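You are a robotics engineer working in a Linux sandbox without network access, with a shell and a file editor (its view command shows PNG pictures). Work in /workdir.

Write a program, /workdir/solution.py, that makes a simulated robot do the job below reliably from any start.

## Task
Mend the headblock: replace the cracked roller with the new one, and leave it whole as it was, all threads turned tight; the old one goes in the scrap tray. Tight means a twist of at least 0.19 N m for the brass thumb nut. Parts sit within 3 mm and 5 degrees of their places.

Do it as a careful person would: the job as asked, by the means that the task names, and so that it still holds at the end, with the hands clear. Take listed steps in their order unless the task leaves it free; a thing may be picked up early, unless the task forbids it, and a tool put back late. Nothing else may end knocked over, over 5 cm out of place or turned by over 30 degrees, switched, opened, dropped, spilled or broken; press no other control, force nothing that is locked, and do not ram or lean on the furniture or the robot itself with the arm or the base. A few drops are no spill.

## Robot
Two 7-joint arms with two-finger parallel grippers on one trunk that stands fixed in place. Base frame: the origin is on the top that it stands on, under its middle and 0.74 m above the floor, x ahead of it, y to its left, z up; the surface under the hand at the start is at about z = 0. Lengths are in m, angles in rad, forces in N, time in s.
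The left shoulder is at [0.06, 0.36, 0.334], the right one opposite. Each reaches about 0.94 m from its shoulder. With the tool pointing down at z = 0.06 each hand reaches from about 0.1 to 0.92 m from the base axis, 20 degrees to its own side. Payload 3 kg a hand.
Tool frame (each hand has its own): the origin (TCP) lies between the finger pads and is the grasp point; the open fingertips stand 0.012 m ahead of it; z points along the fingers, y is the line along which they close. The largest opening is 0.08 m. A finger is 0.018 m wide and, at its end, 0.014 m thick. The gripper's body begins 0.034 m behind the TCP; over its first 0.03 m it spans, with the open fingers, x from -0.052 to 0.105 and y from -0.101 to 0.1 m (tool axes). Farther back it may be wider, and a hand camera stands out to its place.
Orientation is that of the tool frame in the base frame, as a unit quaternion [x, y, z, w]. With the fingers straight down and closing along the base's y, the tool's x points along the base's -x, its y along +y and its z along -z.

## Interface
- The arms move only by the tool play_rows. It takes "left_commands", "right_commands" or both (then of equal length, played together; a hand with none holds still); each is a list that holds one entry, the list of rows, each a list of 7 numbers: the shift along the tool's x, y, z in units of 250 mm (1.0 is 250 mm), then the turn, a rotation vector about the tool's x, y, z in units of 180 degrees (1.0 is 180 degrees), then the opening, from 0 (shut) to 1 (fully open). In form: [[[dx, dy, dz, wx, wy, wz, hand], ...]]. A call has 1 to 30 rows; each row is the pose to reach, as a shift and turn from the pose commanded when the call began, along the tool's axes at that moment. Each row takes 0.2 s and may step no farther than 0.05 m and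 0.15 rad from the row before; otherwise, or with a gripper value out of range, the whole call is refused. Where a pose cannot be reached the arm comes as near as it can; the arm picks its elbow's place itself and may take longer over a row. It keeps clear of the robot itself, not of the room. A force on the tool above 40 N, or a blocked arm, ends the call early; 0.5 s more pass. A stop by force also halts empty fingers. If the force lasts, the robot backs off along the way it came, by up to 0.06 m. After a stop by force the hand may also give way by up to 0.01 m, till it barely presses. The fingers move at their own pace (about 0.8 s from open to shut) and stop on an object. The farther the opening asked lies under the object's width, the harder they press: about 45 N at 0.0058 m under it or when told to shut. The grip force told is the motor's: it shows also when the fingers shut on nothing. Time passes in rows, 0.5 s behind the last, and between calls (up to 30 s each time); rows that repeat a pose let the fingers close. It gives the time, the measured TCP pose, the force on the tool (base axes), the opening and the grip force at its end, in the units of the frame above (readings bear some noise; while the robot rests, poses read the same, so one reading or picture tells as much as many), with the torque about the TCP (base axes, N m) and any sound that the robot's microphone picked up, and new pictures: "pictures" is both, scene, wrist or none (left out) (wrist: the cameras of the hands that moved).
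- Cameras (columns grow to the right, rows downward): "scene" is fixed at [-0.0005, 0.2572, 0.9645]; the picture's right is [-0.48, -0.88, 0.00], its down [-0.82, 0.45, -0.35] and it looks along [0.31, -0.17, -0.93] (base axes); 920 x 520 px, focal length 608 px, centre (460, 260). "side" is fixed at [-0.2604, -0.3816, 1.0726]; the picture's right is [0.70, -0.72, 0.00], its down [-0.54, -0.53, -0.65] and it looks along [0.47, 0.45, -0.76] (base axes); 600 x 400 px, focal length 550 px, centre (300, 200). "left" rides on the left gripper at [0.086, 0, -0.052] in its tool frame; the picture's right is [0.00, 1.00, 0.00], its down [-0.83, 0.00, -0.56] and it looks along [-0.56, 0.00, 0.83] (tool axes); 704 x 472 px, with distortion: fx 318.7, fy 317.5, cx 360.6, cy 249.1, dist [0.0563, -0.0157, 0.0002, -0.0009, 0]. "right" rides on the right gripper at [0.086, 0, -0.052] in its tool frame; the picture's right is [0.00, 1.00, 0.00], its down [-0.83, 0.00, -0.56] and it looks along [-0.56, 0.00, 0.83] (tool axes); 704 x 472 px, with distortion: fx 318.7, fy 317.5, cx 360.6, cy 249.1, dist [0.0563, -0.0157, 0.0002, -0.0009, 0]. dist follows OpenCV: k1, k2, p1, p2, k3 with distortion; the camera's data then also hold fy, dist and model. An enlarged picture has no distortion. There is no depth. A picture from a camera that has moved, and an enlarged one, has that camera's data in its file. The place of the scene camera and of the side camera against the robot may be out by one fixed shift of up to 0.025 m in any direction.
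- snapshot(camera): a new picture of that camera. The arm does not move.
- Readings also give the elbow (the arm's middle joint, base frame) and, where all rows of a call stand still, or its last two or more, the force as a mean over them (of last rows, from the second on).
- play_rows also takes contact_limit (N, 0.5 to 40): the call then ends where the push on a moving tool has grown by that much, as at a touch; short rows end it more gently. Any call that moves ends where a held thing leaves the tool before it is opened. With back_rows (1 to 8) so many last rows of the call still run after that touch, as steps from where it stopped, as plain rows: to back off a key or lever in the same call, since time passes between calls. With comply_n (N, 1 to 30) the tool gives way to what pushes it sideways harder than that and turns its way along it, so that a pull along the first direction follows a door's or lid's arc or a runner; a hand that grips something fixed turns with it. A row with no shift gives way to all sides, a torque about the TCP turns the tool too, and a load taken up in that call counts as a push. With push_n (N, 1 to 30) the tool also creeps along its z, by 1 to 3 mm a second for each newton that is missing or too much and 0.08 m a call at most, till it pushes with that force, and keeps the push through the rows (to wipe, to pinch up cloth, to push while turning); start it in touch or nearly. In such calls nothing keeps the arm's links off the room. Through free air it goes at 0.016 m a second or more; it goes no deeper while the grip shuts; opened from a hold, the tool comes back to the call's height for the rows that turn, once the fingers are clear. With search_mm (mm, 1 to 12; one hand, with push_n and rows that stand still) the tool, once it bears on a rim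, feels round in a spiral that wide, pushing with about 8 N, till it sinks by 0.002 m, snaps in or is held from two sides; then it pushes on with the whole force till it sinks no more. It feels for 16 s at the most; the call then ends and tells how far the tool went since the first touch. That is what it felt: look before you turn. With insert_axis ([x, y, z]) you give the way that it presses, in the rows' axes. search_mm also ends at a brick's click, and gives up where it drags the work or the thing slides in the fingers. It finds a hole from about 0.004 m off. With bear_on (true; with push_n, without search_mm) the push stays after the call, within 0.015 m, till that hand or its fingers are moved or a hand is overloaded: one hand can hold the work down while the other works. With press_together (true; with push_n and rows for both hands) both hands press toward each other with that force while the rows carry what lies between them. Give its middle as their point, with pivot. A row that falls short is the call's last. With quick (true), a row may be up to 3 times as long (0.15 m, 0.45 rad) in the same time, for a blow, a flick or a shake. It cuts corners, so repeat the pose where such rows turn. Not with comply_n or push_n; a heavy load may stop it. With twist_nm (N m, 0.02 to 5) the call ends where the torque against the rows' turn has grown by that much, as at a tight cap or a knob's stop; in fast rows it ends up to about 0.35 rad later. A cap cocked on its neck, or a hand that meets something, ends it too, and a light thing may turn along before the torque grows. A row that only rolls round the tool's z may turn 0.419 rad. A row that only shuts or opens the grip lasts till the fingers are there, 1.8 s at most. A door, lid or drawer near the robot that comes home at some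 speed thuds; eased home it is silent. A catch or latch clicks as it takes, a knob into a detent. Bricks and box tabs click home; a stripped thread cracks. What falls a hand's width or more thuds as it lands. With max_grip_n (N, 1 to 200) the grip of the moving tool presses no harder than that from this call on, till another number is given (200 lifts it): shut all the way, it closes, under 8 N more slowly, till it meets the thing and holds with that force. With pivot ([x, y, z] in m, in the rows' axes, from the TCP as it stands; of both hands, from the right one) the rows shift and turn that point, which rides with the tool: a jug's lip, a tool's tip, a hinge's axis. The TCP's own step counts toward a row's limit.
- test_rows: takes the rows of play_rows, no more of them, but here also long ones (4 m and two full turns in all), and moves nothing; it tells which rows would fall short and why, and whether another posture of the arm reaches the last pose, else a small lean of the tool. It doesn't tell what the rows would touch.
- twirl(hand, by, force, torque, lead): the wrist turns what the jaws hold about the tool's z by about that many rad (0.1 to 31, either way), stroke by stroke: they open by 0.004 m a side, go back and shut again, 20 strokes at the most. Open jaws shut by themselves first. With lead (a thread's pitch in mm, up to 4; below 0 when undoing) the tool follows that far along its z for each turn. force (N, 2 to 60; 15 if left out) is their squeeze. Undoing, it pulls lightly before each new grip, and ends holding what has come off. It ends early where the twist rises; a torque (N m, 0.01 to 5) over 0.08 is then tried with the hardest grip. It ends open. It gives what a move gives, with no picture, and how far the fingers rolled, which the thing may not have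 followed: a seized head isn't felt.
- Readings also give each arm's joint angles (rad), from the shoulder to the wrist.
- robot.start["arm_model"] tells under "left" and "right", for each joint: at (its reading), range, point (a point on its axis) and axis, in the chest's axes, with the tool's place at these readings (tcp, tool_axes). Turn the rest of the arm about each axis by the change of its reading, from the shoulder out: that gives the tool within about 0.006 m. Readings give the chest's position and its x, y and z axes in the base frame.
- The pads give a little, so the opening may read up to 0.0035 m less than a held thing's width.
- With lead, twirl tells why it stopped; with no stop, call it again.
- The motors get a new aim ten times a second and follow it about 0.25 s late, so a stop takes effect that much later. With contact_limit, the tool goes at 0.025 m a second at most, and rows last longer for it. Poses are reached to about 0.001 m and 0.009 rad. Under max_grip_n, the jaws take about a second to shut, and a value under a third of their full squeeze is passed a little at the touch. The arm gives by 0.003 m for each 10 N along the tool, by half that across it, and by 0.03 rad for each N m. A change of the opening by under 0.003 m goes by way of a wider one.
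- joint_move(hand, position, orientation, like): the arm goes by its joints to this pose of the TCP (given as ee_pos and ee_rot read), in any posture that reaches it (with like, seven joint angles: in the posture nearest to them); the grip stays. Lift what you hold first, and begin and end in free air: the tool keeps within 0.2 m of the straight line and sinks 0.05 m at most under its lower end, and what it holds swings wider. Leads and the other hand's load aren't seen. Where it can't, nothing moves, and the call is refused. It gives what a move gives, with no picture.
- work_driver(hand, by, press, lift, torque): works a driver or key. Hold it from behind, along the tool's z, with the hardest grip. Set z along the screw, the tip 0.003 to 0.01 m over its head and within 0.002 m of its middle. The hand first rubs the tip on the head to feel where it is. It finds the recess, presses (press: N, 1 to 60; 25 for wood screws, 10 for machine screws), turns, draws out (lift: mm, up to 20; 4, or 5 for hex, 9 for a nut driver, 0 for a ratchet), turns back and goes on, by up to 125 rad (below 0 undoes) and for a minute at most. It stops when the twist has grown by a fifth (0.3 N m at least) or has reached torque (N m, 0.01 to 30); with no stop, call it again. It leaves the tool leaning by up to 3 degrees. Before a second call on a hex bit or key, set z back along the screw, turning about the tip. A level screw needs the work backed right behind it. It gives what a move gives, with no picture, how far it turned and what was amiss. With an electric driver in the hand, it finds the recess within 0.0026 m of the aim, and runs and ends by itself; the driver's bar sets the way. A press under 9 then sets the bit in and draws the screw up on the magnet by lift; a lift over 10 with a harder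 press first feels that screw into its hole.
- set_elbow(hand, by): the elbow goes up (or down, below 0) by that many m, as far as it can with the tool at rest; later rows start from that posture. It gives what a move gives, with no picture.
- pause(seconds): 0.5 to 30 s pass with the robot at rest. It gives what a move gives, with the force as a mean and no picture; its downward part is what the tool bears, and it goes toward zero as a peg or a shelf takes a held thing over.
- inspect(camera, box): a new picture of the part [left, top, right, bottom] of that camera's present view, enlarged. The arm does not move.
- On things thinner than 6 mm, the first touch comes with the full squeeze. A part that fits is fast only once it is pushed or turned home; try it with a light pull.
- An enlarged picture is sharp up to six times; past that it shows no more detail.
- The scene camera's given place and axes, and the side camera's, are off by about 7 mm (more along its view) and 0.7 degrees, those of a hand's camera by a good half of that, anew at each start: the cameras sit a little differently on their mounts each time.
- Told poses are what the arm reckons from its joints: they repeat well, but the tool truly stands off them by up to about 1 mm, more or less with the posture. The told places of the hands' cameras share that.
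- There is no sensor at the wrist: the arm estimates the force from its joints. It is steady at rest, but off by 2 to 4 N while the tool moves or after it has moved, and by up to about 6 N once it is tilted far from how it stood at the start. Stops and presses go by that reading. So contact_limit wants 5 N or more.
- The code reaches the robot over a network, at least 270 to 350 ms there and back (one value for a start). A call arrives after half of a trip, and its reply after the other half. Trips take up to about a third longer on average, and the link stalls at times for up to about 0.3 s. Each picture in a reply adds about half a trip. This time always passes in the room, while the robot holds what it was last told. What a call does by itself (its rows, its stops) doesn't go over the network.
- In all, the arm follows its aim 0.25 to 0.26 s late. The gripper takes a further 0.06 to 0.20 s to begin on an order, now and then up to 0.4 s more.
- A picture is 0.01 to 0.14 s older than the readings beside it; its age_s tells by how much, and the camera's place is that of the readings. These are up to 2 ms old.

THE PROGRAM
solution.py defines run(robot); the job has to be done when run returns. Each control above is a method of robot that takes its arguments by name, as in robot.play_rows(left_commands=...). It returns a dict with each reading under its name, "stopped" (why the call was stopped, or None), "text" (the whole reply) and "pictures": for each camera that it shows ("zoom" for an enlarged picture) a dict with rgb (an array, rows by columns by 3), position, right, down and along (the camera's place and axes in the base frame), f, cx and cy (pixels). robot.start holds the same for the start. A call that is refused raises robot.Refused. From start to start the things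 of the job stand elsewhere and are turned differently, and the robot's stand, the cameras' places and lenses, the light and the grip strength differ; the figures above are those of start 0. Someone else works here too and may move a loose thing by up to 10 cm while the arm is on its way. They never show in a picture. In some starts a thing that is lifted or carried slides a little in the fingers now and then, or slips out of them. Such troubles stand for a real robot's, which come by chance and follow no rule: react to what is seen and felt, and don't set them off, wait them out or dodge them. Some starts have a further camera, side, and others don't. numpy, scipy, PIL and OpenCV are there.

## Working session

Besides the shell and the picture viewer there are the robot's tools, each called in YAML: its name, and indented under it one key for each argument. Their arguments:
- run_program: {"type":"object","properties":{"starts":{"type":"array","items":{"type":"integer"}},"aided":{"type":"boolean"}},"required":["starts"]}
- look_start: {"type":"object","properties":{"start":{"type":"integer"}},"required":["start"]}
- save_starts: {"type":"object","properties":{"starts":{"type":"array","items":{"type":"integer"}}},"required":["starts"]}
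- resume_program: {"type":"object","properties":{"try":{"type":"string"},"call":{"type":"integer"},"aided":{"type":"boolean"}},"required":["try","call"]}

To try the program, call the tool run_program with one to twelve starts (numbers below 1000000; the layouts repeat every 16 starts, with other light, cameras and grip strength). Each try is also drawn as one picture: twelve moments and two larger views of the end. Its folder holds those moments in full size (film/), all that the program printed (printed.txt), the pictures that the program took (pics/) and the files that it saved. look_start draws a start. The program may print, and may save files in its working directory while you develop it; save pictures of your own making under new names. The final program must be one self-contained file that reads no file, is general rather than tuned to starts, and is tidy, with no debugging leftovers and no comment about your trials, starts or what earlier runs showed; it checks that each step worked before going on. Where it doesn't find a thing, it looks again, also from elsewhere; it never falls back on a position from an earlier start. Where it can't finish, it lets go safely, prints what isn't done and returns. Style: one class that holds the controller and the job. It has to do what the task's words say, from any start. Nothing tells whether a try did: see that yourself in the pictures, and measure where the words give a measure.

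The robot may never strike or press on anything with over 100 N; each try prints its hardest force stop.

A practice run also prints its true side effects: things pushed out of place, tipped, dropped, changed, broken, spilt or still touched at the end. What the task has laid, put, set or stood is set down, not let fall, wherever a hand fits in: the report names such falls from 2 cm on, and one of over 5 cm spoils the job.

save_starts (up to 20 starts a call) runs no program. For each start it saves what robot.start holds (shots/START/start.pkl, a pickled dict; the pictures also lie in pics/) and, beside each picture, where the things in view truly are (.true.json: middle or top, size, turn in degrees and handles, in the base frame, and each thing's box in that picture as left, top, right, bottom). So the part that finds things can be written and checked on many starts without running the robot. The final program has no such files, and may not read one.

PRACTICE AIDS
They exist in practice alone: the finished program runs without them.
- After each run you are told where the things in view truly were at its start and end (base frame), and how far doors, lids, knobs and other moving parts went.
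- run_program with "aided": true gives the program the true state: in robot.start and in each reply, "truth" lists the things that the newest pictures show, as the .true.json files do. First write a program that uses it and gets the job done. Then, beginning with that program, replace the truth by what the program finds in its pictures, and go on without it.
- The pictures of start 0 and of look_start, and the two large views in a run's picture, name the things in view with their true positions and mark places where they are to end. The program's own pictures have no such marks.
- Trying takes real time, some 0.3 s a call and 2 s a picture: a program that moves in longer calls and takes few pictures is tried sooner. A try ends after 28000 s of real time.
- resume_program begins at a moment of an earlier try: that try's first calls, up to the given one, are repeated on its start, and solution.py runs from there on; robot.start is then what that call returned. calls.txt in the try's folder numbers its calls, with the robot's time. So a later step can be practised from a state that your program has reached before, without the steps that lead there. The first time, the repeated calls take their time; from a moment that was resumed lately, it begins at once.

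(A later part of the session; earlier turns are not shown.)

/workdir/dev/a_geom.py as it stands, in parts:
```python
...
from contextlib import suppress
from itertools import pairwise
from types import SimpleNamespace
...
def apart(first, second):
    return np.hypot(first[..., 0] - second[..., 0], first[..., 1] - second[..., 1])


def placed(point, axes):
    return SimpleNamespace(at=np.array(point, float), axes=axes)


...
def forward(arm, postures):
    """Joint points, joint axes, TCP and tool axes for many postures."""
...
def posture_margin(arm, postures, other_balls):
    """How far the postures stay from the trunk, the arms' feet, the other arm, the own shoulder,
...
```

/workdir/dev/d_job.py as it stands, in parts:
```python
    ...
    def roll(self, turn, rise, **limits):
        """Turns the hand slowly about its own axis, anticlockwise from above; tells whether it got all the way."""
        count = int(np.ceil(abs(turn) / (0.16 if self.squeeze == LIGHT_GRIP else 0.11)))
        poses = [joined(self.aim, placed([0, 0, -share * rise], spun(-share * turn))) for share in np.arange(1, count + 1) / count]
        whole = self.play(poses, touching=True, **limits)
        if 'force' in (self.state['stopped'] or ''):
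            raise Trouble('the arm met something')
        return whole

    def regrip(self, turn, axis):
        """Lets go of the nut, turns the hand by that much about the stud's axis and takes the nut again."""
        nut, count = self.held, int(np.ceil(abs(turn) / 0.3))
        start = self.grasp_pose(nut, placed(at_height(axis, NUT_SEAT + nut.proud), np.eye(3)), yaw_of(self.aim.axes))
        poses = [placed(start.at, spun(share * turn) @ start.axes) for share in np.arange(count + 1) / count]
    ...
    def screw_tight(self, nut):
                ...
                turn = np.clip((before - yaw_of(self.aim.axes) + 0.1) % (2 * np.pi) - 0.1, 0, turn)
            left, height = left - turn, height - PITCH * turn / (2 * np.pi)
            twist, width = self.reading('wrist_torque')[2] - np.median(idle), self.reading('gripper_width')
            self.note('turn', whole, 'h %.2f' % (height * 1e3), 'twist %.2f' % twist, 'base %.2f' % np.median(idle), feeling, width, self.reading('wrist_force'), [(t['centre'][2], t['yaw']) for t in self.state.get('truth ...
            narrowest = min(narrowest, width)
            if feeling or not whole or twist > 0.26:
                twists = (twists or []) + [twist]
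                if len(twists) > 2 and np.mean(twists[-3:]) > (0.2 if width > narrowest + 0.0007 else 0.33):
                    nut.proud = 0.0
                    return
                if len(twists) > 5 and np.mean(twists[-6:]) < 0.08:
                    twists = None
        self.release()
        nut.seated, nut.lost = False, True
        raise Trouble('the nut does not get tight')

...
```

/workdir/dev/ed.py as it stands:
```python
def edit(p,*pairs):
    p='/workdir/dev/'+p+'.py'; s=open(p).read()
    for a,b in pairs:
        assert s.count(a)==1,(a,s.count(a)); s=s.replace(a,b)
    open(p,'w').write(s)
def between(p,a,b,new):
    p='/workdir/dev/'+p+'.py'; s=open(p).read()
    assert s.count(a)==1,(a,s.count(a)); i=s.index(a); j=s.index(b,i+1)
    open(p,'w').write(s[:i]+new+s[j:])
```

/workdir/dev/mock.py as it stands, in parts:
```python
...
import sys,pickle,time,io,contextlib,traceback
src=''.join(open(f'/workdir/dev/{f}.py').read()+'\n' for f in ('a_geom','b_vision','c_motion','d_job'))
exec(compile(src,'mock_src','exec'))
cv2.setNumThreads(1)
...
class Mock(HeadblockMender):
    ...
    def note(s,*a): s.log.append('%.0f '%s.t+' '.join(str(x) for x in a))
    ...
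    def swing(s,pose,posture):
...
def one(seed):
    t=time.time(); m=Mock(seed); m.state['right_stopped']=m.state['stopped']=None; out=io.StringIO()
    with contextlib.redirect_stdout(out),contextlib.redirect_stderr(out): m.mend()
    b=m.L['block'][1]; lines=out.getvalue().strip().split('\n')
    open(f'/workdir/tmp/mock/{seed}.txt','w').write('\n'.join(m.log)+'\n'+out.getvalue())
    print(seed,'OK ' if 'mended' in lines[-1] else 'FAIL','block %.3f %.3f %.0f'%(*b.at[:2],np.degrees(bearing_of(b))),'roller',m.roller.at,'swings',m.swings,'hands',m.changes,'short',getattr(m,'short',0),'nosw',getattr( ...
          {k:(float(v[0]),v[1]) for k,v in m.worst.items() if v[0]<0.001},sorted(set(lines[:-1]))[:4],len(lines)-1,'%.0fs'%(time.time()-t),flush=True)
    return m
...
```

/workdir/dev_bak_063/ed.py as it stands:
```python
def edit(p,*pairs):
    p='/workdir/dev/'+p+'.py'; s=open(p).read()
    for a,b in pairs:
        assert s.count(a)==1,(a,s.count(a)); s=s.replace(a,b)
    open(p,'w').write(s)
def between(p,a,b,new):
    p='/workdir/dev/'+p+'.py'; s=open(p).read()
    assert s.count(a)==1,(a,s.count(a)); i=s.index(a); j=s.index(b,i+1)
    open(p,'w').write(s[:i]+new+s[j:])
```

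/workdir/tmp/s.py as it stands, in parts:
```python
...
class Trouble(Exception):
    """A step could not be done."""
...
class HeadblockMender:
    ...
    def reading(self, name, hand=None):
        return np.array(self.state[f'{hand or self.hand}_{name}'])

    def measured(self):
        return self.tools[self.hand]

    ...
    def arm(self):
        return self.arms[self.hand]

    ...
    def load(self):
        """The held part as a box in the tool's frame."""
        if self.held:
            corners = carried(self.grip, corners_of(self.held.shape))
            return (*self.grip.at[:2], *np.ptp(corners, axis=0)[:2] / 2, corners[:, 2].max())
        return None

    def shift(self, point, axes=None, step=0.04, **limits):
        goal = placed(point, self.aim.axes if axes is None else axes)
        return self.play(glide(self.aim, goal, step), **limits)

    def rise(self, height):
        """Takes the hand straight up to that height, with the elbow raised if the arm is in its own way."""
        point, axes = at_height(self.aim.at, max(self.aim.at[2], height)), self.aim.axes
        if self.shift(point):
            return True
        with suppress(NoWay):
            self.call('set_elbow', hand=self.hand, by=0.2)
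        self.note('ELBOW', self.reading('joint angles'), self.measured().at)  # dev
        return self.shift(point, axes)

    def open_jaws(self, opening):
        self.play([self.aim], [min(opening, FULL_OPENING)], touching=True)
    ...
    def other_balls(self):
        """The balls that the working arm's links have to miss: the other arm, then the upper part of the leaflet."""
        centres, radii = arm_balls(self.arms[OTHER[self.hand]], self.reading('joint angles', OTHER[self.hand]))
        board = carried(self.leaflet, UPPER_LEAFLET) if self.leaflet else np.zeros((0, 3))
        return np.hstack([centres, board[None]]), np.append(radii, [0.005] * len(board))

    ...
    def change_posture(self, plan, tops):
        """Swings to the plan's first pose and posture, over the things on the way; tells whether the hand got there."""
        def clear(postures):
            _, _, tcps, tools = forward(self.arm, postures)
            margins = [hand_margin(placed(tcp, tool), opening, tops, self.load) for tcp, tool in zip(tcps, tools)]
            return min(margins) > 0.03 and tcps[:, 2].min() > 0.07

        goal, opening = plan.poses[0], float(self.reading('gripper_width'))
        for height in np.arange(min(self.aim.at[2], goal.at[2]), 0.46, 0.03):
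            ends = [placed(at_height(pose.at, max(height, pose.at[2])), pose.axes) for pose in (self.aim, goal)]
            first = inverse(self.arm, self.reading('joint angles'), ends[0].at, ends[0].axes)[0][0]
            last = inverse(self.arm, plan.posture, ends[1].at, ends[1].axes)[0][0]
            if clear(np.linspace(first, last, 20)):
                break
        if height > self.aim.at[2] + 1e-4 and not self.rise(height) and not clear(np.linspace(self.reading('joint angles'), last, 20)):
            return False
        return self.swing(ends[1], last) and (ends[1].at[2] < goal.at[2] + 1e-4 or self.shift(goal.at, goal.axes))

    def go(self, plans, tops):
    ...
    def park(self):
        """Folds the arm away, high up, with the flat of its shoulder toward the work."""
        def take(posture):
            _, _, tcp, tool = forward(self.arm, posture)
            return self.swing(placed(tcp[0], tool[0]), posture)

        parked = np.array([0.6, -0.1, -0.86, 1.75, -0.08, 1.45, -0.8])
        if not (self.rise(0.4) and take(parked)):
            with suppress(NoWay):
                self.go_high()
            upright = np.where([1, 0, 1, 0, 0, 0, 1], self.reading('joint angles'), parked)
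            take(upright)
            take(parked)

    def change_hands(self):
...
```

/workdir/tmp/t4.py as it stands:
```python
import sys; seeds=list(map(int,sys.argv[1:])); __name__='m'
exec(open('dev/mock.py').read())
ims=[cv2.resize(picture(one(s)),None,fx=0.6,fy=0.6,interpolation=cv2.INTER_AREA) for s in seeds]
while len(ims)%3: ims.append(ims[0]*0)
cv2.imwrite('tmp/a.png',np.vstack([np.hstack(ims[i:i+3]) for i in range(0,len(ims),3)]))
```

View /workdir/runs/063_start280/film.png

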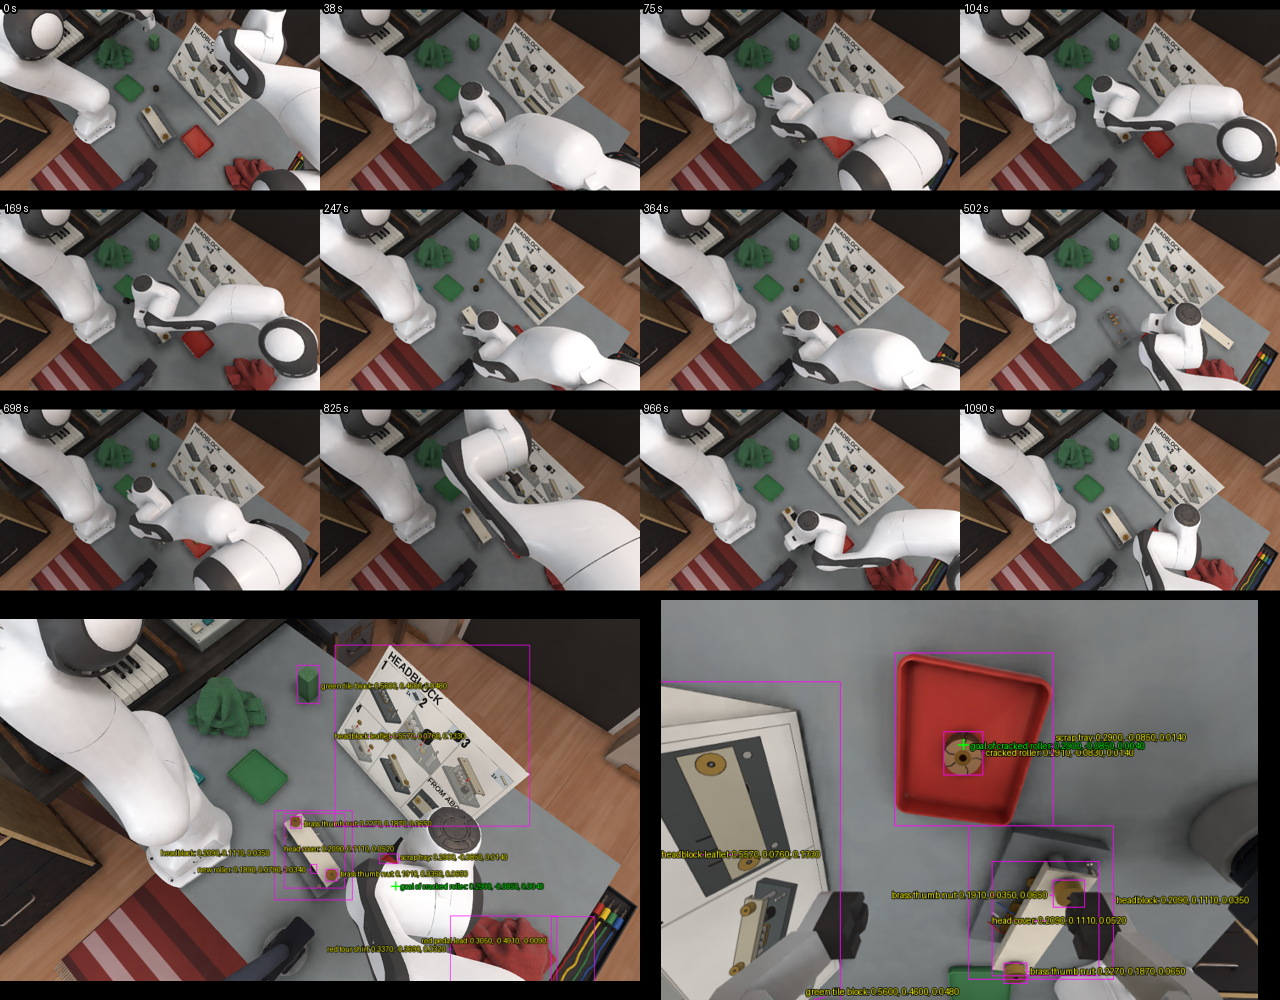

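```bash
cd /workdir && ls runs/063_start280/pics | grep png | tail -40 | tr '\n' ' '; grep -n "snapshot\|joint_move" runs/063_start280/calls.txt | tail -48 | cut -d: -f2 | tr '\n' ';'; cat dev/mont.py
```

```text
306_right.png 308_right.png 311_right.png 313_right.png 317_right.png 320_right.png 324_right.png 327_right.png 329_right.png 337_right.png 345_right.png 347_right.png 379_right.png 381_right.png 386_right.png 389_right.png 392_right.png 396_right.png 401_right.png 404_right.png 407_right.png 410_right.png 418_right.png 424_right.png 427_right.png 430_right.png 433_right.png 435_right.png 442_right.png 449_right.png 451_right.png 459_right.png 465_right.png 467_right.png 500_right.png 502_right.png 507_right.png 510_right.png 513_right.png 516_right.png 239 563.1 s snapshot;242 567.5 s snapshot;245 570.8 s snapshot;248 577.2 s snapshot;250 579.2 s snapshot;257 593.6 s snapshot;260 597.3 s snapshot;263 601.5 s snapshot;265 607.5 s snapshot;268 610.8 s snapshot;270 612.6 s snapshot;274 618.7 s snapshot;277 623.2 s snapshot;280 626.5 s snapshot;283 633.0 s snapshot;285 635.1 s snapshot;291 646.3 s joint_move;293 647.0 s snapshot;300 664.2 s snapshot;302 666.2 s snapshot;331 801.8 s snapshot;333 803.6 s snapshot;338 814.6 s snapshot;341 819.2 s snapshot;344 822.5 s snapshot;347 827.6 s snapshot;352 833.9 s snapshot;355 838.3 s snapshot;358 841.7 s snapshot;361 847.8 s snapshot;369 863.5 s snapshot;374 869.7 s snapshot;377 874.2 s snapshot;380 877.6 s snapshot;383 883.4 s snapshot;385 885.6 s snapshot;392 900.1 s snapshot;399 909.5 s snapshot;401 911.6 s snapshot;408 921.9 s snapshot;414 932.1 s snapshot;416 934.1 s snapshot;447 1065.7 s snapshot;449 1068.0 s snapshot;453 1074.0 s snapshot;456 1078.5 s snapshot;459 1082.5 s snapshot;462 1088.2 s snapshot;import sys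, cv2, numpy as np
# usage: mont.py out cols scale files...
out, cols, sc = sys.argv[1], int(sys.argv[2]), float(sys.argv[3])
ims = []
for f in sys.argv[4:]:
    im = cv2.imread(f); im = cv2.resize(im, None, fx=sc, fy=sc, interpolation=cv2.INTER_AREA)
    cv2.putText(im, '/'.join(f.split('/')[-3::2])[-32:], (4, 14), 0, 0.45, (0, 255, 255), 1); ims.append(im)
H = max(i.shape[0] for i in ims); W = max(i.shape[1] for i in ims)
rows = (len(ims)+cols-1)//cols
M = np.zeros((rows*H, cols*W, 3), np.uint8)
for k, im in enumerate(ims): M[k//cols*H:k//cols*H+im.shape[0], k%cols*W:k%cols*W+im.shape[1]] = im
cv2.imwrite(out, M)
```

```bash
cd /workdir && p=runs/063_start280/pics; python3 dev/mont.py tmp/a.png 4 0.45 $p/386_right.png $p/389_right.png $p/392_right.png $p/396_right.png $p/401_right.png $p/404_right.png $p/407_right.png $p/410_right.png $p/418_right.png $p/424_right.png $p/427_right.png $p/430_right.png $p/433_right.png $p/435_right.png $p/442_right.png $p/449_right.png; for n in 396 410 418 433 435; do python3 -c "
import json;d=json.load(open('$p/${n}_right.json'));print($n,d.get('position'))"; done
```

```text
396 [0.3302, 0.26, 0.1863]
410 [0.3771, 0.3205, 0.145]
418 [0.3625, 0.3139, 0.1582]
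433 [0.3715, 0.326, 0.1453]
435 [0.3715, 0.3265, 0.0656]
```

View /workdir/tmp/a.png

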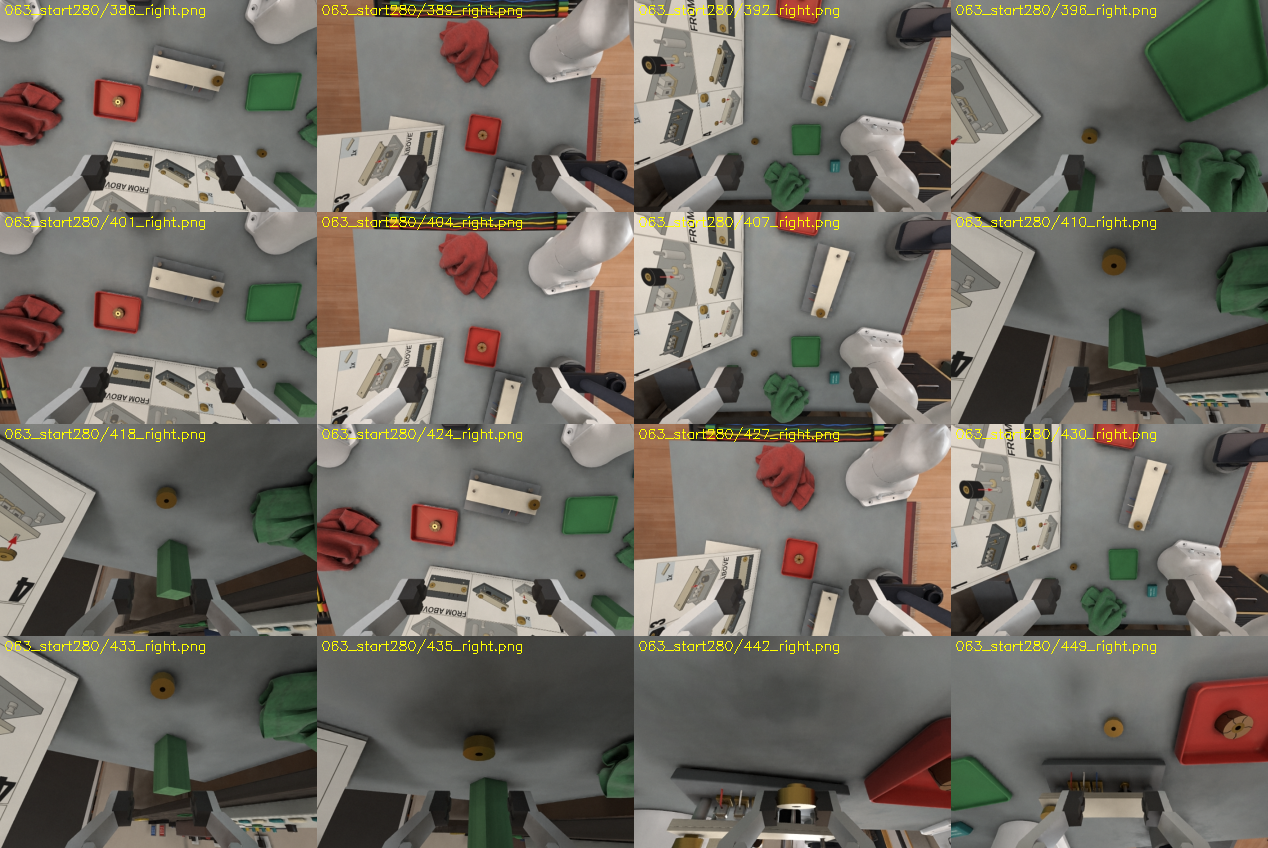

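```bash
cd /workdir && python3 - <<'E'
import sys; sys.path.insert(0,'dev')
from ed import *
edit('c_motion',
("""            raise Trouble('the arm met something')
        return there
""","""            raise Trouble('the arm met something')
        return there

    def take_posture(self, posture):
        _, _, tcp, tool = forward(self.arm, posture)
        return self.swing(placed(tcp[0], tool[0]), posture)
"""),
("""        \"\"\"Swings to the plan's first pose and posture, over the things on the way; tells whether the hand got there.\"\"\"
""","""        \"\"\"Swings to the plan's first pose and posture, over the things on the way; tells whether the hand got there.
        When no other way was found, a swing that is too wide for the robot is made in two halves.\"\"\"
"""),
("""            return min(margins) > 0.03 and tcps[:, 2].min() > 0.07

""","""            return min(margins) > 0.03 and tcps[:, 2].min() > 0.07

        def swing_in_halves():
            way = np.linspace(self.reading('joint angles'), last, 21)
            if clear(way) and posture_margin(self.arm, way, self.other_balls()).min() > 0 and self.take_posture(way[10]):
                if self.swing(ends[1], last):
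                    return True
                self.take_posture(way[0])
            return False

"""),
("""        return self.swing(ends[1], last) and (ends[1].at[2] < goal.at[2] + 1e-4 or self.shift(goal.at, goal.axes))
""","""        there = self.swing(ends[1], last) or bool(self.shunned) and swing_in_halves()
        return there and (ends[1].at[2] < goal.at[2] + 1e-4 or self.shift(goal.at, goal.axes))
"""),
("""        def take(posture):
            _, _, tcp, tool = forward(self.arm, posture)
            return self.swing(placed(tcp[0], tool[0]), posture)

        parked""","""        parked"""),
("self.rise(0.4) and take(parked)","self.rise(0.4) and self.take_posture(parked)"),
("""            take(upright)
            take(parked)
""","""            self.take_posture(upright)
            self.take_posture(parked)
"""))
edit('d_job',
("""                    nut.proud = 0.0
                    return
""","""                    print(f'The nut bears a twist of {np.mean(twists[-3:]):.2f} N m.')
                    nut.proud = 0.0
                    return
"""))
E
grep -n "def posture_margin" -A32 dev/a_geom.py; (python3 dev/mock.py 410 411 | cut -c1-400) & python3 dev/mock.py 437 438 | cut -c1-400; wait
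```

```text
171:def posture_margin(arm, postures, other_balls):
172-    """How far the postures stay from the trunk, the arms' feet, the other arm, the own shoulder,
173-    the joints' ends and a stretched elbow."""
174-    postures = np.atleast_2d(postures)
175-    centres, radii = arm_balls(arm, postures)
176-    moving, sizes = centres[:, 6:], radii[6:]
177-    trunk = np.hypot(moving[..., 0], moving[..., 1]) - 0.03 - sizes
178-    bracket = np.maximum(np.abs(moving - [0.0, 0.0, 0.05]) - [0.072, 0.025, 0.057], 0)
179-    bracket = np.linalg.norm(bracket, axis=2) - sizes
180-    bracket = np.where(bracket < 0, 0.4 * bracket, bracket)
181-    beside = np.minimum(apart(moving, arm.points[0]), apart(moving, other_balls[0][0, 0])) - 0.097
182-    feet = np.hypot(np.maximum(beside, 0), np.maximum(moving[..., 2] - 0.155, 0)) - sizes
183-    other = np.linalg.norm(moving[:, :, None] - other_balls[0][0], axis=3) - sizes[:, None] - other_balls[1]
184-    own = np.linalg.norm(centres[:, -10:, None] - centres[:, None, :6], axis=3) - radii[-10:, None] - radii[:6]
185-    joints = 0.2 * np.minimum(postures - arm.low, arm.high - postures).min(1)
186-    bend = 0.2 * (postures[:, 3] - 0.85)
187-    return np.min([trunk.min(1), bracket.min(1), feet.min(1), other.min((1, 2)), own.min((1, 2)), joints, bend], axis=0)
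188-
189-
190-def hand_margin(pose, opening, tops, load=None):
191-    """How far the hand stays from the tops of things. Each box is (x, y, half x, half y, lowest z)."""
192-    local = (tops[apart(tops, pose.at) < 0.3] - pose.at) @ pose.axes
193-    if not len(local):
194-        return 0.1
195-    half = opening / 2
196-    boxes = [(0, 0, 0.052, 0.101, -0.034), (0.08, 0, 0.032, 0.03, -0.032),
197-             (0, 0, 0.009, half + 0.014, FINGERTIP), (0, 0, 0.011, half + 0.034, -0.008)]
198-    boxes = np.array(boxes + ([load] if load else []))
199-    beyond = np.stack([np.abs(local[:, None, 0] - boxes[:, 0]) - boxes[:, 2],
200-                       np.abs(local[:, None, 1] - boxes[:, 1]) - boxes[:, 3],
201-                       local[:, None, 2] - boxes[:, 4]], 2)
202-    return (np.linalg.norm(np.maximum(beyond, 0), axis=2) + np.minimum(beyond.max(2), 0)).min()
203-
410 OK  block 0.259 0.098 -89 roller [0.109 0.237 0.01 ] swings [6, 6, 6, 6] hands 2 short 0 nosw 8 drawn 0 elb 0 {'scrap': (-0.002, 'put the cover on')} ['do up the second nut: the arm finds no way to the nut.'] 2 18s
437 FAIL block 0.209 0.124 -57 roller [0.068 0.211 0.01 ] swings [6, 1] hands 7 short 0 nosw 9 drawn 0 elb 0 {} ['put the cover on: the arm finds no way to the cover.'] 8 21s
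```

```bash
cd /workdir && cat > tmp/t9.py <<'E'
import sys; __name__='m'
s=open('dev/mock.py').read().replace("exec(compile(src,","src=src.replace('            if clear(way) and','            self.note(\"HALVES\",height,clear(way),posture_margin(self.arm, way, self.other_balls()),forward(self.arm,way)[2][::4].tolist())\\n            if clear(way) and')\nexec(compile(src,")
exec(s)
m=one(int(sys.argv[1]))
print('\n'.join([l[:900] for l in m.log if 'HALVES' in l][:3])); print(m.arm.low,m.arm.high)
E
python3 tmp/t9.py 437 | cut -c1-900
```

```text
437 FAIL block 0.209 0.124 -57 roller [0.068 0.211 0.01 ] swings [6, 1] hands 7 short 0 nosw 9 drawn 0 elb 0 {} ['put the cover on: the arm finds no way to the cover.'] 8 22s
456 HALVES 0.411 True [ 0.01  -0.    -0.009 -0.001 -0.005 -0.     0.008  0.016  0.026  0.033  0.041  0.042  0.035  0.03   0.029  0.033  0.041  0.054  0.07   0.071  0.049] [[0.12586071535375798, 0.06885061273117356, 0.41099453705541694], [0.1745087021661862, 0.09916289264504169, 0.2649516880474194], [0.15726742399263127, 0.13969981029748063, 0.18503540223701337], [0.1259804728606168, 0.1308145843569638, 0.18880542660391264], [0.14464887442216745, 0.0988200246982036, 0.27163952340826103], [0.20940662505565721, 0.12378655795299318, 0.41099347949766035]]
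519 HALVES 0.20099999999999998 True [0.011 0.067 0.086 0.091 0.095 0.1   0.101 0.109 0.104 0.104 0.111 0.129 0.13  0.112 0.097 0.093 0.101 0.119 0.113 0.057 0.   ] [[0.2929792300416049, 0.1787209903779654, 0.20099952746280442], [0.2744960297219171, 0.152766131845624, 0.15466498311383414], [0.2516177297467546, 0.13471242826596314, 0.1332615904990677], [0.23039665291687167, 0.12590853669350738, 0.13638495469604506], [0.21571876610600266, 0.12385071889982224, 0.1608152166384033], [0.20942386742109137, 0.12378600123273359, 0.2009996008113032]]
580 HALVES 0.411 True [ 0.01  -0.    -0.009 -0.001 -0.005 -0.     0.008  0.016  0.026  0.033  0.041  0.042  0.035  0.03   0.029  0.033  0.041  0.054  0.07   0.071  0.049] [[0.12586071535375798, 0.06885061273117356, 0.41099453705541694], [0.1745087021661862, 0.09916289264504169, 0.2649516880474194], [0.15726742399263127, 0.13969981029748063, 0.18503540223701337], [0.1259804728606168, 0.1308145843569638, 0.18880542660391264], [0.14464887442216745, 0.0988200246982036, 0.27163952340826103], [0.20940662505565721, 0.12378655795299318, 0.41099347949766035]]
[-2.862 -1.728 -2.862  0.105 -2.862 -0.576 -3.648] [2.862 1.728 2.862 3.037 2.862 3.124 2.077]
```

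```bash
cd /workdir && sed -i 's/self.other_balls()).min() > 0 and self.take_posture/self.other_balls()).min() > -0.004 and self.take_posture/' dev/c_motion.py && python3 dev/mock.py 437 438 | cut -c1-400; (timeout 500 python3 dev/mock.py 480 540 2 > tmp/m_a.txt 2>&1 &) ; timeout 500 python3 dev/mock.py 481 540 2 > tmp/m_b.txt 2>&1; sleep 15; cat tmp/m_a.txt tmp/m_b.txt | sort | cut -c1-330 | awk '{ok=($2=="OK"); n++; if(ok)k++; if(!ok || $0 !~ /\[\] 0 /) print} END{print k,n}'
```

```text
437 OK  block 0.209 0.124 -57 roller [0.068 0.211 0.01 ] swings [6, 1, 6, 1] hands 2 short 0 nosw 7 drawn 0 elb 0 {} ['put the cover on: the arm finds no way to the cover.'] 2 20s
489 FAIL block 0.217 0.079 -79 roller [0.331 0.298 0.014] swings [6, 6] hands 0 short 98 nosw 3 drawn 0 elb 49 {} ['do up the first nut: the arm finds no way to the nut.', 'do up the first nut: the camera gets no view of the table.'] 8 22s
494 FAIL block 0.322 -0.068 -86 roller [0.151 0.109 0.01 ] swings [6, 6] hands 1 short 99 nosw 0 drawn 0 elb 49 {} ['take off the second nut: the arm finds no way there.', 'take off the second nut: the camera gets no view of the table.'] 8 12s
500 OK  block 0.237 -0.045 -74 roller [0.338 0.053 0.01 ] swings [6, 6, 6, 6] hands 6 short 4 nosw 5 drawn 0 elb 2 {} ['put the cover on: the arm finds no way to the cover.'] 1 17s
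502 FAIL block 0.238 0.156 -98 roller [0.291 0.38  0.014] swings [6, 6] hands 0 short 0 nosw 1 drawn 0 elb 0 {} ['  File "mock_src", line 1208, in find_fallen', '  File "mock_src", line 1569, in recover', '  File "mock_src", line 1891, in attempt', '  File "mock_src", line 243, in eye_of'] 78 13s
520 FAIL block 0.218 0.158 -101 roller [0.01  0.239 0.01 ] swings [6, 2] hands 0 short 88 nosw 0 drawn 0 elb 44 {} ['put the cracked roller in the scrap tray: the arm finds no way there.', 'put the cracked roller in the scrap tray: the camera gets no view of the table.'] 8 12s
525 OK  block 0.162 -0.024 -132 roller [0.377 0.152 0.01 ] swings [1, 6, 1, 6] hands 4 short 2 nosw 6 drawn 0 elb 1 {} ['take off the first nut: the arm finds no way to the nut.'] 1 16s
539 OK  block 0.164 0.024 -65 roller [0.097 0.206 0.01 ] swings [4, 1, 5, 1] hands 8 short 0 nosw 2 drawn 1 elb 0 {} ['put the cover on: the arm finds no way to the cover.'] 2 19s
56 60
```

```bash
cd /workdir && for s in 489 494 520 502; do echo "== $s"; grep -v "^[0-9]* \(sight\|shut\|lower\|regrip\)" tmp/mock/$s.txt | cut -c1-170 | awk '{a[NR]=$0} /SHORT|NOSWING|TROUBLE/ && !f {f=NR} END{for(i=f-5;i<f+14;i++)print a[i]}'; done
```

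```text
== 489
46 plan 5 margin 0.060 room 0.045 [0.232 0.002 0.073] yaw 33 lean 0.00
50 fetch nut q 1.00 [0.232 0.002 0.065] [0. 0. 0.] 
98 swing 4.71238898038469 reach 0.40
100 plan 48 margin 0.048 room 0.029 [ 0.52  -0.39   0.019] yaw 180 lean -0.00
113 STEP take off the second nut
121 NOSWING [-1.898  0.722  2.153  2.093 -0.586  1.512 -2.709] [ 0.281 -0.225  0.606  1.974  0.39   1.591  0.822]
134 plan 5 margin 0.038 room 0.038 [0.203 0.155 0.073] yaw 33 lean 0.00
140 fetch nut q 1.00 [0.203 0.155 0.065] [0. 0. 0.] 
187 swing 4.71238898038469 reach 0.53
190 plan 0 margin 0.031 room 0.010 [ 0.36  -0.21   0.019] yaw 0 lean -0.00
195 NOSWING [ 0.006  0.772  1.358  2.199 -0.945  1.    -3.367] [-0.111 -0.42   0.677  2.899  0.45   0.627  0.149]
211 STEP take off the cover
222 plan 1 margin 0.054 room 0.009 [0.217 0.079 0.061] yaw 101 lean 0.00
226 fetch cover q 1.00 [0.217 0.079 0.052] [0. 0. 0.] 
233 plan 64 margin 0.023 room 0.015 [0.44  0.31  0.018] yaw -60 lean -0.00
249 STEP look into the headblock
260 plan 27 margin 0.103 room 0.115 [0.217 0.079 0.18 ] yaw 90 lean 0.00
262 STEP put the cracked roller in the scrap tray
274 plan 30 margin 0.025 room 0.157 [ 0.272 -0.131  0.22 ] yaw 90 lean 0.00
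== 494
135 STEP take off the second nut
146 plan 11 margin 0.025 room 0.045 [0.317 0.01  0.073] yaw 161 lean 0.00
151 fetch nut q 1.00 [0.317 0.01  0.065] [0. 0. 0.] 
199 swing 4.71238898038469 reach 0.43
201 plan 40 margin 0.029 room 0.026 [ 0.16  -0.05   0.019] yaw 150 lean -0.00
202 SHORT [0.317 0.01  0.123]
202 ELBOW [ 1.293  0.158 -0.329  2.615  0.138  0.38   2.077] [0.317 0.01  0.101]
204 SHORT [0.317 0.01  0.123]
204 plan 72 margin 0.038 room 0.029 [0.3   0.11  0.019] yaw -90 lean -0.00
205 SHORT [0.317 0.01  0.123]
205 ELBOW [ 1.293  0.158 -0.329  2.615  0.138  0.38   2.077] [0.317 0.01  0.101]
207 SHORT [0.317 0.01  0.123]
207 plan 48 margin 0.029 room 0.021 [ 0.16  -0.05   0.019] yaw 180 lean -0.00
208 SHORT [0.317 0.01  0.123]
208 ELBOW [ 1.293  0.158 -0.329  2.615  0.138  0.38   2.077] [0.317 0.01  0.101]
210 SHORT [0.317 0.01  0.123]
210 plan 1 margin 0.053 room 0.025 [ 0.2   -0.11   0.019] yaw 0 lean -0.00
211 SHORT [0.317 0.01  0.123]
211 ELBOW [ 1.293  0.158 -0.329  2.615  0.138  0.38   2.077] [0.317 0.01  0.101]
== 520
127 plan 9 margin 0.043 room 0.020 [0.233 0.235 0.073] yaw 101 lean 0.00
132 fetch nut q 1.00 [0.233 0.235 0.065] [0. 0. 0.] 
157 swing 1.5707963267948966 reach 0.62
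159 plan 56 margin 0.076 room 0.022 [ 0.46  -0.27   0.019] yaw -150 lean -0.00
171 STEP take off the cover
173 SHORT [ 0.46  -0.27   0.166]
173 ELBOW [-0.859 -0.003  1.081  2.698  0.007  0.446 -3.448] [ 0.46  -0.27   0.132]
174 SHORT [ 0.46  -0.27   0.166]
186 plan 1 margin 0.081 room 0.009 [0.218 0.158 0.061] yaw 79 lean 0.00
190 fetch cover q 1.00 [0.218 0.158 0.052] [0. 0. 0.] 
198 plan 0 margin 0.078 room 0.015 [ 0.28  -0.01   0.018] yaw -0 lean -0.00
208 STEP look into the headblock
219 plan 27 margin 0.100 room 0.113 [0.218 0.158 0.18 ] yaw 90 lean 0.00
221 STEP put the cracked roller in the scrap tray
233 plan 33 margin 0.024 room 0.200 [ 0.253 -0.15   0.27 ] yaw 90 lean 0.00
236 plan 3 margin 0.059 room 0.005 [0.199 0.125 0.045] yaw 134 lean 0.00
240 fetch cracked roller q 1.00 [0.199 0.125 0.034] [0. 0. 0.] 
248 plan 22 margin 0.039 room 0.010 [ 0.251 -0.151  0.031] yaw -150 lean 0.20
263 plan 64 margin 0.024 room 0.136 [ 0.287 -0.13   0.18 ] yaw -150 lean 0.00
== 502
115 STEP take off the second nut
126 plan 5 margin 0.027 room 0.018 [0.249 0.234 0.073] yaw 14 lean 0.00
131 fetch nut q 1.00 [0.249 0.234 0.065] [0. 0. 0.] 
179 swing 4.71238898038469 reach 0.62
181 plan 0 margin 0.030 room 0.018 [0.12  0.13  0.019] yaw 0 lean -0.00
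187 NOSWING [ 0.16   1.073  1.416  1.832 -1.114  1.314 -3.071] [ 0.817  0.036  0.631  2.398 -0.033  0.715  1.473]
203 STEP take off the cover
214 plan 1 margin 0.095 room 0.009 [0.238 0.156 0.061] yaw 82 lean 0.00
217 fetch cover q 1.00 [0.238 0.156 0.052] [0. 0. 0.] 
225 plan 48 margin 0.012 room 0.022 [ 0.14  -0.09   0.018] yaw 180 lean -0.00
231 plan 33 margin 0.005 room 0.024 [ 0.16  -0.11   0.018] yaw 120 lean -0.00
235 plan 40 margin 0.005 room 0.016 [ 0.16  -0.11   0.018] yaw 150 lean -0.00
239 plan 79 margin 0.006 room 0.024 [ 0.16  -0.11   0.018] yaw -60 lean -0.00
243 plan 27 margin 0.003 room 0.018 [ 0.22  -0.15   0.018] yaw 90 lean -0.00
247 plan 50 margin 0.003 room 0.013 [ 0.22  -0.15   0.018] yaw 180 lean -0.00
251 TROUBLE the arm finds no way there
253 plan 48 margin 0.012 room 0.022 [ 0.14  -0.09   0.018] yaw 180 lean -0.00
269 plan 33 margin 0.005 room 0.024 [ 0.16  -0.11   0.018] yaw 120 lean -0.00
285 plan 40 margin 0.005 room 0.016 [ 0.16  -0.11   0.018] yaw 150 lean -0.00
```

```bash
cd /workdir && for s in 489 520; do echo "== $s"; grep -v "^[0-9]* \(sight\|shut\|lower\|regrip\)" tmp/mock/$s.txt | cut -c1-170 | awk '{a[NR]=$0} /TROUBLE/ && !f {f=NR} /ELBOW/{e[++n]=NR} END{for(i=e[2]-7;i<e[2]+4;i++)print a[i]}'; done; sed -n 100,170p dev/a_geom.py; python3 tmp/t4.py 502 494 489 | cut -c1-100
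```

```text
== 489
426 stud q 1.00 [0.232 0.002 0.   ] [0. 0.]
431 plan 14 margin 0.051 room 0.044 [0.232 0.002 0.073] yaw -124 lean 0.00
434 SHORT [0.232 0.002 0.185]
434 ELBOW [ 2.862  0.583 -1.611  2.653  0.928  0.757 -2.462] [0.232 0.002 0.147]
436 SHORT [0.232 0.002 0.185]
436 plan 13 margin 0.051 room 0.045 [0.232 0.002 0.073] yaw -147 lean 0.00
438 SHORT [0.232 0.002 0.188]
438 ELBOW [ 2.862  0.583 -1.611  2.653  0.928  0.757 -2.462] [0.232 0.002 0.147]
441 SHORT [0.232 0.002 0.188]
441 plan 12 margin 0.051 room 0.045 [0.232 0.002 0.073] yaw -169 lean 0.00
443 SHORT [0.232 0.002 0.188]
== 520
221 STEP put the cracked roller in the scrap tray
233 plan 33 margin 0.024 room 0.200 [ 0.253 -0.15   0.27 ] yaw 90 lean 0.00
236 plan 3 margin 0.059 room 0.005 [0.199 0.125 0.045] yaw 134 lean 0.00
240 fetch cracked roller q 1.00 [0.199 0.125 0.034] [0. 0. 0.] 
248 plan 22 margin 0.039 room 0.010 [ 0.251 -0.151  0.031] yaw -150 lean 0.20
263 plan 64 margin 0.024 room 0.136 [ 0.287 -0.13   0.18 ] yaw -150 lean 0.00
264 SHORT [ 0.251 -0.151  0.107]
264 ELBOW [ 0.527  0.051  0.004  2.892 -1.879  0.002 -1.255] [ 0.251 -0.151  0.077]
266 SHORT [ 0.251 -0.151  0.107]
266 plan 65 margin 0.043 room 0.117 [ 0.322 -0.11   0.18 ] yaw -150 lean 0.00
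267 SHORT [ 0.251 -0.151  0.107]
    model, chest = start['arm_model'][hand], np.array(start['chest position'])
    frame = np.array(start['chest axes']).T
    low, high = np.array(model['range']).T
    axes = np.array(model['axis']) @ frame.T
    return SimpleNamespace(
        zero=np.array(model['at']), low=low, high=high, side=SIDE[hand],
        points=np.array(model['point']) @ frame.T + chest, axes=axes / np.linalg.norm(axes, axis=1)[:, None],
        tcp=frame @ model['tcp'] + chest,
        tool=Rotation.from_matrix(frame @ np.array(model['tool_axes']).T).as_matrix())


def forward(arm, postures):
    """Joint points, joint axes, TCP and tool axes for many postures."""
    postures = np.atleast_2d(postures)
    frame, shift = np.tile(np.eye(3), (len(postures), 1, 1)), np.zeros((len(postures), 3))
    points, axes = [], []
    for joint in range(7):
        points.append(frame @ arm.points[joint] + shift)
        axes.append(frame @ arm.axes[joint])
        frame = frame @ turned(np.outer(postures[:, joint] - arm.zero[joint], arm.axes[joint]))
        shift = points[-1] - frame @ arm.points[joint]
    return np.stack(points, 1), np.stack(axes, 1), frame @ arm.tcp + shift, frame @ arm.tool


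def inverse(arm, postures, at, tool_axes, rounds=25):
    """The nearest postures that reach the poses, and by how much each misses."""
    postures = np.atleast_2d(postures).copy()
    for _ in range(rounds):
        points, axes, tcp, tool = forward(arm, postures)
        twist = Rotation.from_matrix(tool_axes @ tool.transpose(0, 2, 1)).as_rotvec()
        error = np.hstack([at - tcp, 0.3 * twist])
        miss = np.linalg.norm(error, axis=1)
        if miss.max() < 3e-4:
            break
        rates = np.concatenate([np.cross(axes, tcp[:, None] - points), 0.3 * axes], 2)
        damped = rates.transpose(0, 2, 1) @ rates + 1e-4 * np.eye(6)
        change = (rates @ np.linalg.solve(damped, error[..., None]))[..., 0]
        change *= np.minimum(1, 0.4 / (np.abs(change).max(1, keepdims=True) + 1e-9))
        postures = np.clip(postures + change, arm.low, arm.high)
    return postures, miss


def seed_posture(arm, pose, swivel):
    """A rough elbow-up posture for the pose, with the elbow swung outward by swivel."""
    reach = pose.at - arm.points[0]
    bearing = arm.side * np.arctan2(reach[1], reach[0])
    middle = (arm.low[6] + arm.high[6]) / 2
    roll = middle + wrapped(bearing - arm.side * yaw_of(pose.axes) + 0.5 * swivel - middle)
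    posture = [bearing - swivel, 0.4, swivel, 2.2, -0.8 * swivel, 0.6, roll]
    return np.clip(posture, arm.low + 0.1, arm.high - 0.1)


def arm_balls(arm, postures):
    """The arm as balls: 6 for its foot and shoulder, then the links, then 9 for the hand."""
    points, axes, tcp, tool = forward(arm, postures)
    shoulder, upper, elbow, wrist = points[:, 0], points[:, 2], points[:, 3], points[:, 5]
    forearm = axes[:, 4] * np.sign(np.sum(axes[:, 4] * (wrist - elbow), 1))[:, None]
    x, y, z = tool[..., 0], tool[..., 1], tool[..., 2]
    balls = [(shoulder - k * UP, r) for k, r in ((0.19, 0.065), (0.13, 0.065), (0.06, 0.07))]
    balls += [(shoulder + k * axes[:, 1], 0.065) for k in (-0.07, 0, 0.07)]
    balls += [(shoulder + k * (upper - shoulder), 0.065) for k in (0.25, 0.45, 0.65, 0.85)]
    balls += [(elbow + k * axes[:, 3], 0.06) for k in (-0.055, 0, 0.055)]
    balls += [(wrist - k * forearm, 0.058) for k in (0.33, 0.27, 0.21)]
    balls += [(wrist - k * forearm - 0.075 * axes[:, 5], 0.04) for k in (0.14, 0.07, 0)]
    balls += [(wrist, 0.055)]
    balls += [(tcp - k * z, 0.05) for k in (0.245, 0.19, 0.135, 0.055)]
    balls += [(tcp - 0.058 * z + k * y, 0.025) for k in (-0.079, -0.05, 0.05, 0.079)]
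    balls += [(tcp - 0.062 * z + 0.085 * x, 0.03)]
    return np.stack([centre for centre, _ in balls], 1), np.array([radius for _, radius in balls])


502 FAIL block 0.238 0.156 -98 roller [0.291 0.38  0.014] swings [6, 6] hands 0 short 0 nosw 1 drawn
494 FAIL block 0.322 -0.068 -86 roller [0.151 0.109 0.01 ] swings [6, 6] hands 1 short 99 nosw 0 dra
489 FAIL block 0.217 0.079 -79 roller [0.331 0.298 0.014] swings [6, 6] hands 0 short 98 nosw 3 draw
```

View /workdir/tmp/a.png

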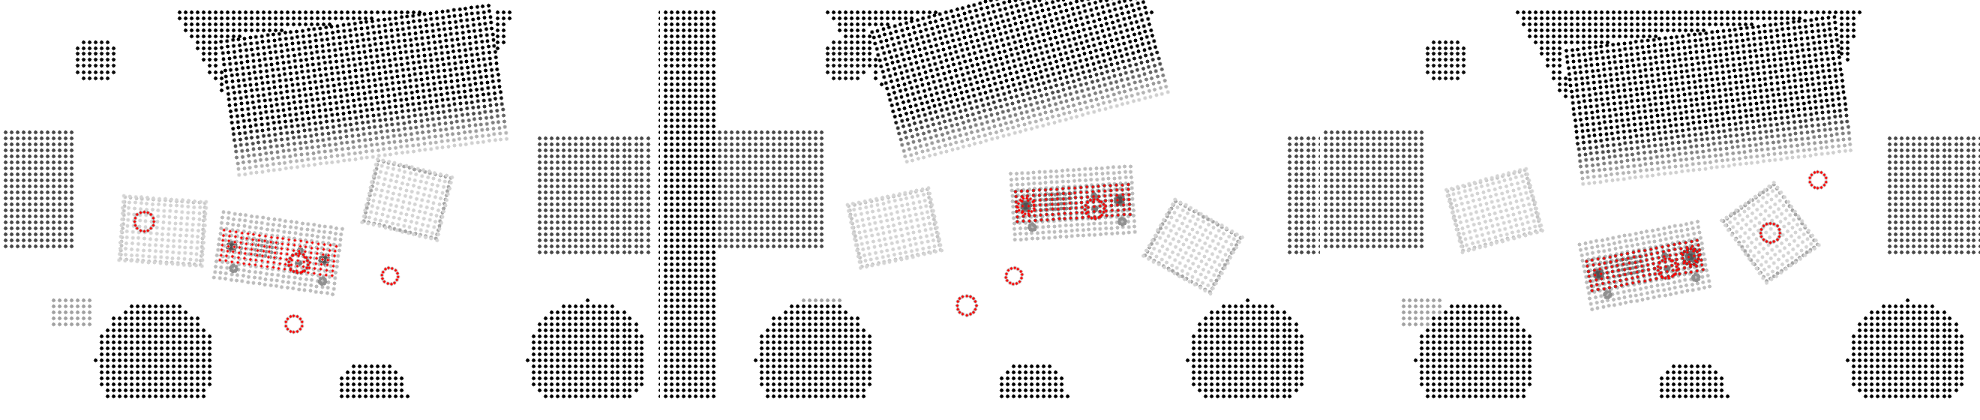

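```bash
cd /workdir && python3 - <<'E'
import sys; sys.path.insert(0,'dev')
from ed import *
edit('a_geom',("from itertools import pairwise","from itertools import pairwise, product"))
edit('c_motion',
("""        return self.shift(point, axes)

""","""        risen = self.shift(point, axes)
        if self.shunned and not risen:
            self.back_out()
        return risen

    def back_out(self):
        \"\"\"Raises the hand by a short move of the joints that takes them off their ends and away from the robot's body.\"\"\"
        postures = self.reading('joint angles') + 0.2 * np.array(list(product((-1, 0, 1), repeat=7)))
        _, _, tcps, tools = forward(self.arm, postures)
        scores = np.minimum(posture_margin(self.arm, postures, self.other_balls()), 0.04)
        scores -= 0.5 * apart(tcps, self.measured().at) + 0.1 * tools[:, 2, 2]
        self.take_posture(postures[np.where(tcps[:, 2] > self.measured().at[2] + 0.04, scores, -np.inf).argmax()])
        self.note('BACKOUT', self.reading('joint angles'), self.measured().at, self.measured().axes[:, 2])  # dev

"""))
E
(python3 dev/mock.py 489 495 5 | cut -c1-400) & python3 dev/mock.py 520 521 | cut -c1-400; wait; grep -B3 -A3 BACKOUT tmp/mock/{489,494,520}.txt | cut -c1-200 | head -60; grep -n "def glide" -A16 dev/a_geom.py
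```

```text
520 OK  block 0.218 0.158 -101 roller [0.01  0.239 0.01 ] swings [6, 2, 6, 2] hands 0 short 16 nosw 6 drawn 0 elb 8 {} ['do up the second nut: the arm finds no way to the nut.', 'put the cracked roller in the scrap tray: the arm finds no way there.'] 2 18s
489 OK  block 0.217 0.079 -79 roller [0.331 0.298 0.014] swings [6, 6, 6, 6] hands 2 short 26 nosw 3 drawn 0 elb 13 {} ['do up the first nut: the arm finds no way to the nut.'] 1 19s
494 OK  block 0.322 -0.068 -86 roller [0.151 0.109 0.01 ] swings [6, 6, 6, 6] hands 3 short 15 nosw 0 drawn 0 elb 7 {} ['take off the second nut: the arm finds no way there.'] 1 16s
tmp/mock/489.txt-488 SHORT [0.232 0.002 0.16 ]
tmp/mock/489.txt-488 ELBOW [ 2.862  0.583 -1.611  2.653  0.928  0.757 -2.462] [0.232 0.002 0.147]
tmp/mock/489.txt-489 SHORT [0.232 0.002 0.16 ]
tmp/mock/489.txt:493 BACKOUT [ 2.662  0.383 -1.611  2.453  0.728  0.957 -2.262] [0.259 0.039 0.189] [-0.214  0.017 -0.977]
tmp/mock/489.txt-493 STEP do up the first nut
tmp/mock/489.txt-510 HAND left
tmp/mock/489.txt-514 plan 0 margin 0.025 room 0.126 [0.217 0.079 0.21 ] yaw 11 lean 0.00
--
tmp/mock/494.txt-222 SHORT [0.317 0.01  0.123]
tmp/mock/494.txt-222 ELBOW [ 1.293  0.158 -0.329  2.615  0.138  0.38   2.077] [0.317 0.01  0.101]
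tmp/mock/494.txt-223 SHORT [0.317 0.01  0.123]
tmp/mock/494.txt:227 BACKOUT [ 1.093 -0.042 -0.129  2.615 -0.062  0.58   1.877] [0.307 0.007 0.166] [ 0.017  0.025 -1.   ]
tmp/mock/494.txt-237 lower gap 0.0 off [0. 0.] [0. 0. 0.]
tmp/mock/494.txt-241 STEP take off the second nut
tmp/mock/494.txt-253 STEP take off the cover
--
tmp/mock/520.txt-280 SHORT [ 0.251 -0.151  0.105]
tmp/mock/520.txt-280 ELBOW [ 0.527  0.051  0.004  2.892 -1.879  0.002 -1.255] [ 0.251 -0.151  0.077]
tmp/mock/520.txt-281 SHORT [ 0.251 -0.151  0.105]
tmp/mock/520.txt:285 BACKOUT [ 0.327 -0.149  0.204  2.892 -2.079 -0.198 -1.055] [ 0.244 -0.131  0.138] [ 0.178  0.271 -0.946]
tmp/mock/520.txt-285 STEP put the cracked roller in the scrap tray
tmp/mock/520.txt-297 plan 33 margin 0.024 room 0.200 [ 0.253 -0.15   0.27 ] yaw 90 lean 0.00
tmp/mock/520.txt-300 sight ['SCRAP_TRAY'] | [ 0.253 -0.15   0.   ] c1.00 q1.00 t0
86:def glide(start, end, step=0.04, turn=0.14, sweep=None):
87-    """Poses from start (left out) to end; sweep is the change of yaw, if not the shortest."""
88-    if sweep is None:
89-        sweep = wrapped(yaw_of(end.axes) - yaw_of(start.axes))
90-    tilt = turn_between(spun(sweep) @ start.axes, end.axes)
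91-    count = max(np.linalg.norm(end.at - start.at) / step, (abs(sweep) + np.linalg.norm(tilt)) / turn)
92-    count = max(1, int(np.ceil(count)))
93-    return [placed(start.at + share * (end.at - start.at), spun(share * sweep) @ start.axes @ turned(share * tilt))
94-            for share in np.arange(1, count + 1) / count]
95-
96-
97-# ---------------------------------------------------------------- the arms and what they must miss
98-
99-def read_arm(start, hand):
100-    model, chest = start['arm_model'][hand], np.array(start['chest position'])
101-    frame = np.array(start['chest axes']).T
102-    low, high = np.array(model['range']).T
```

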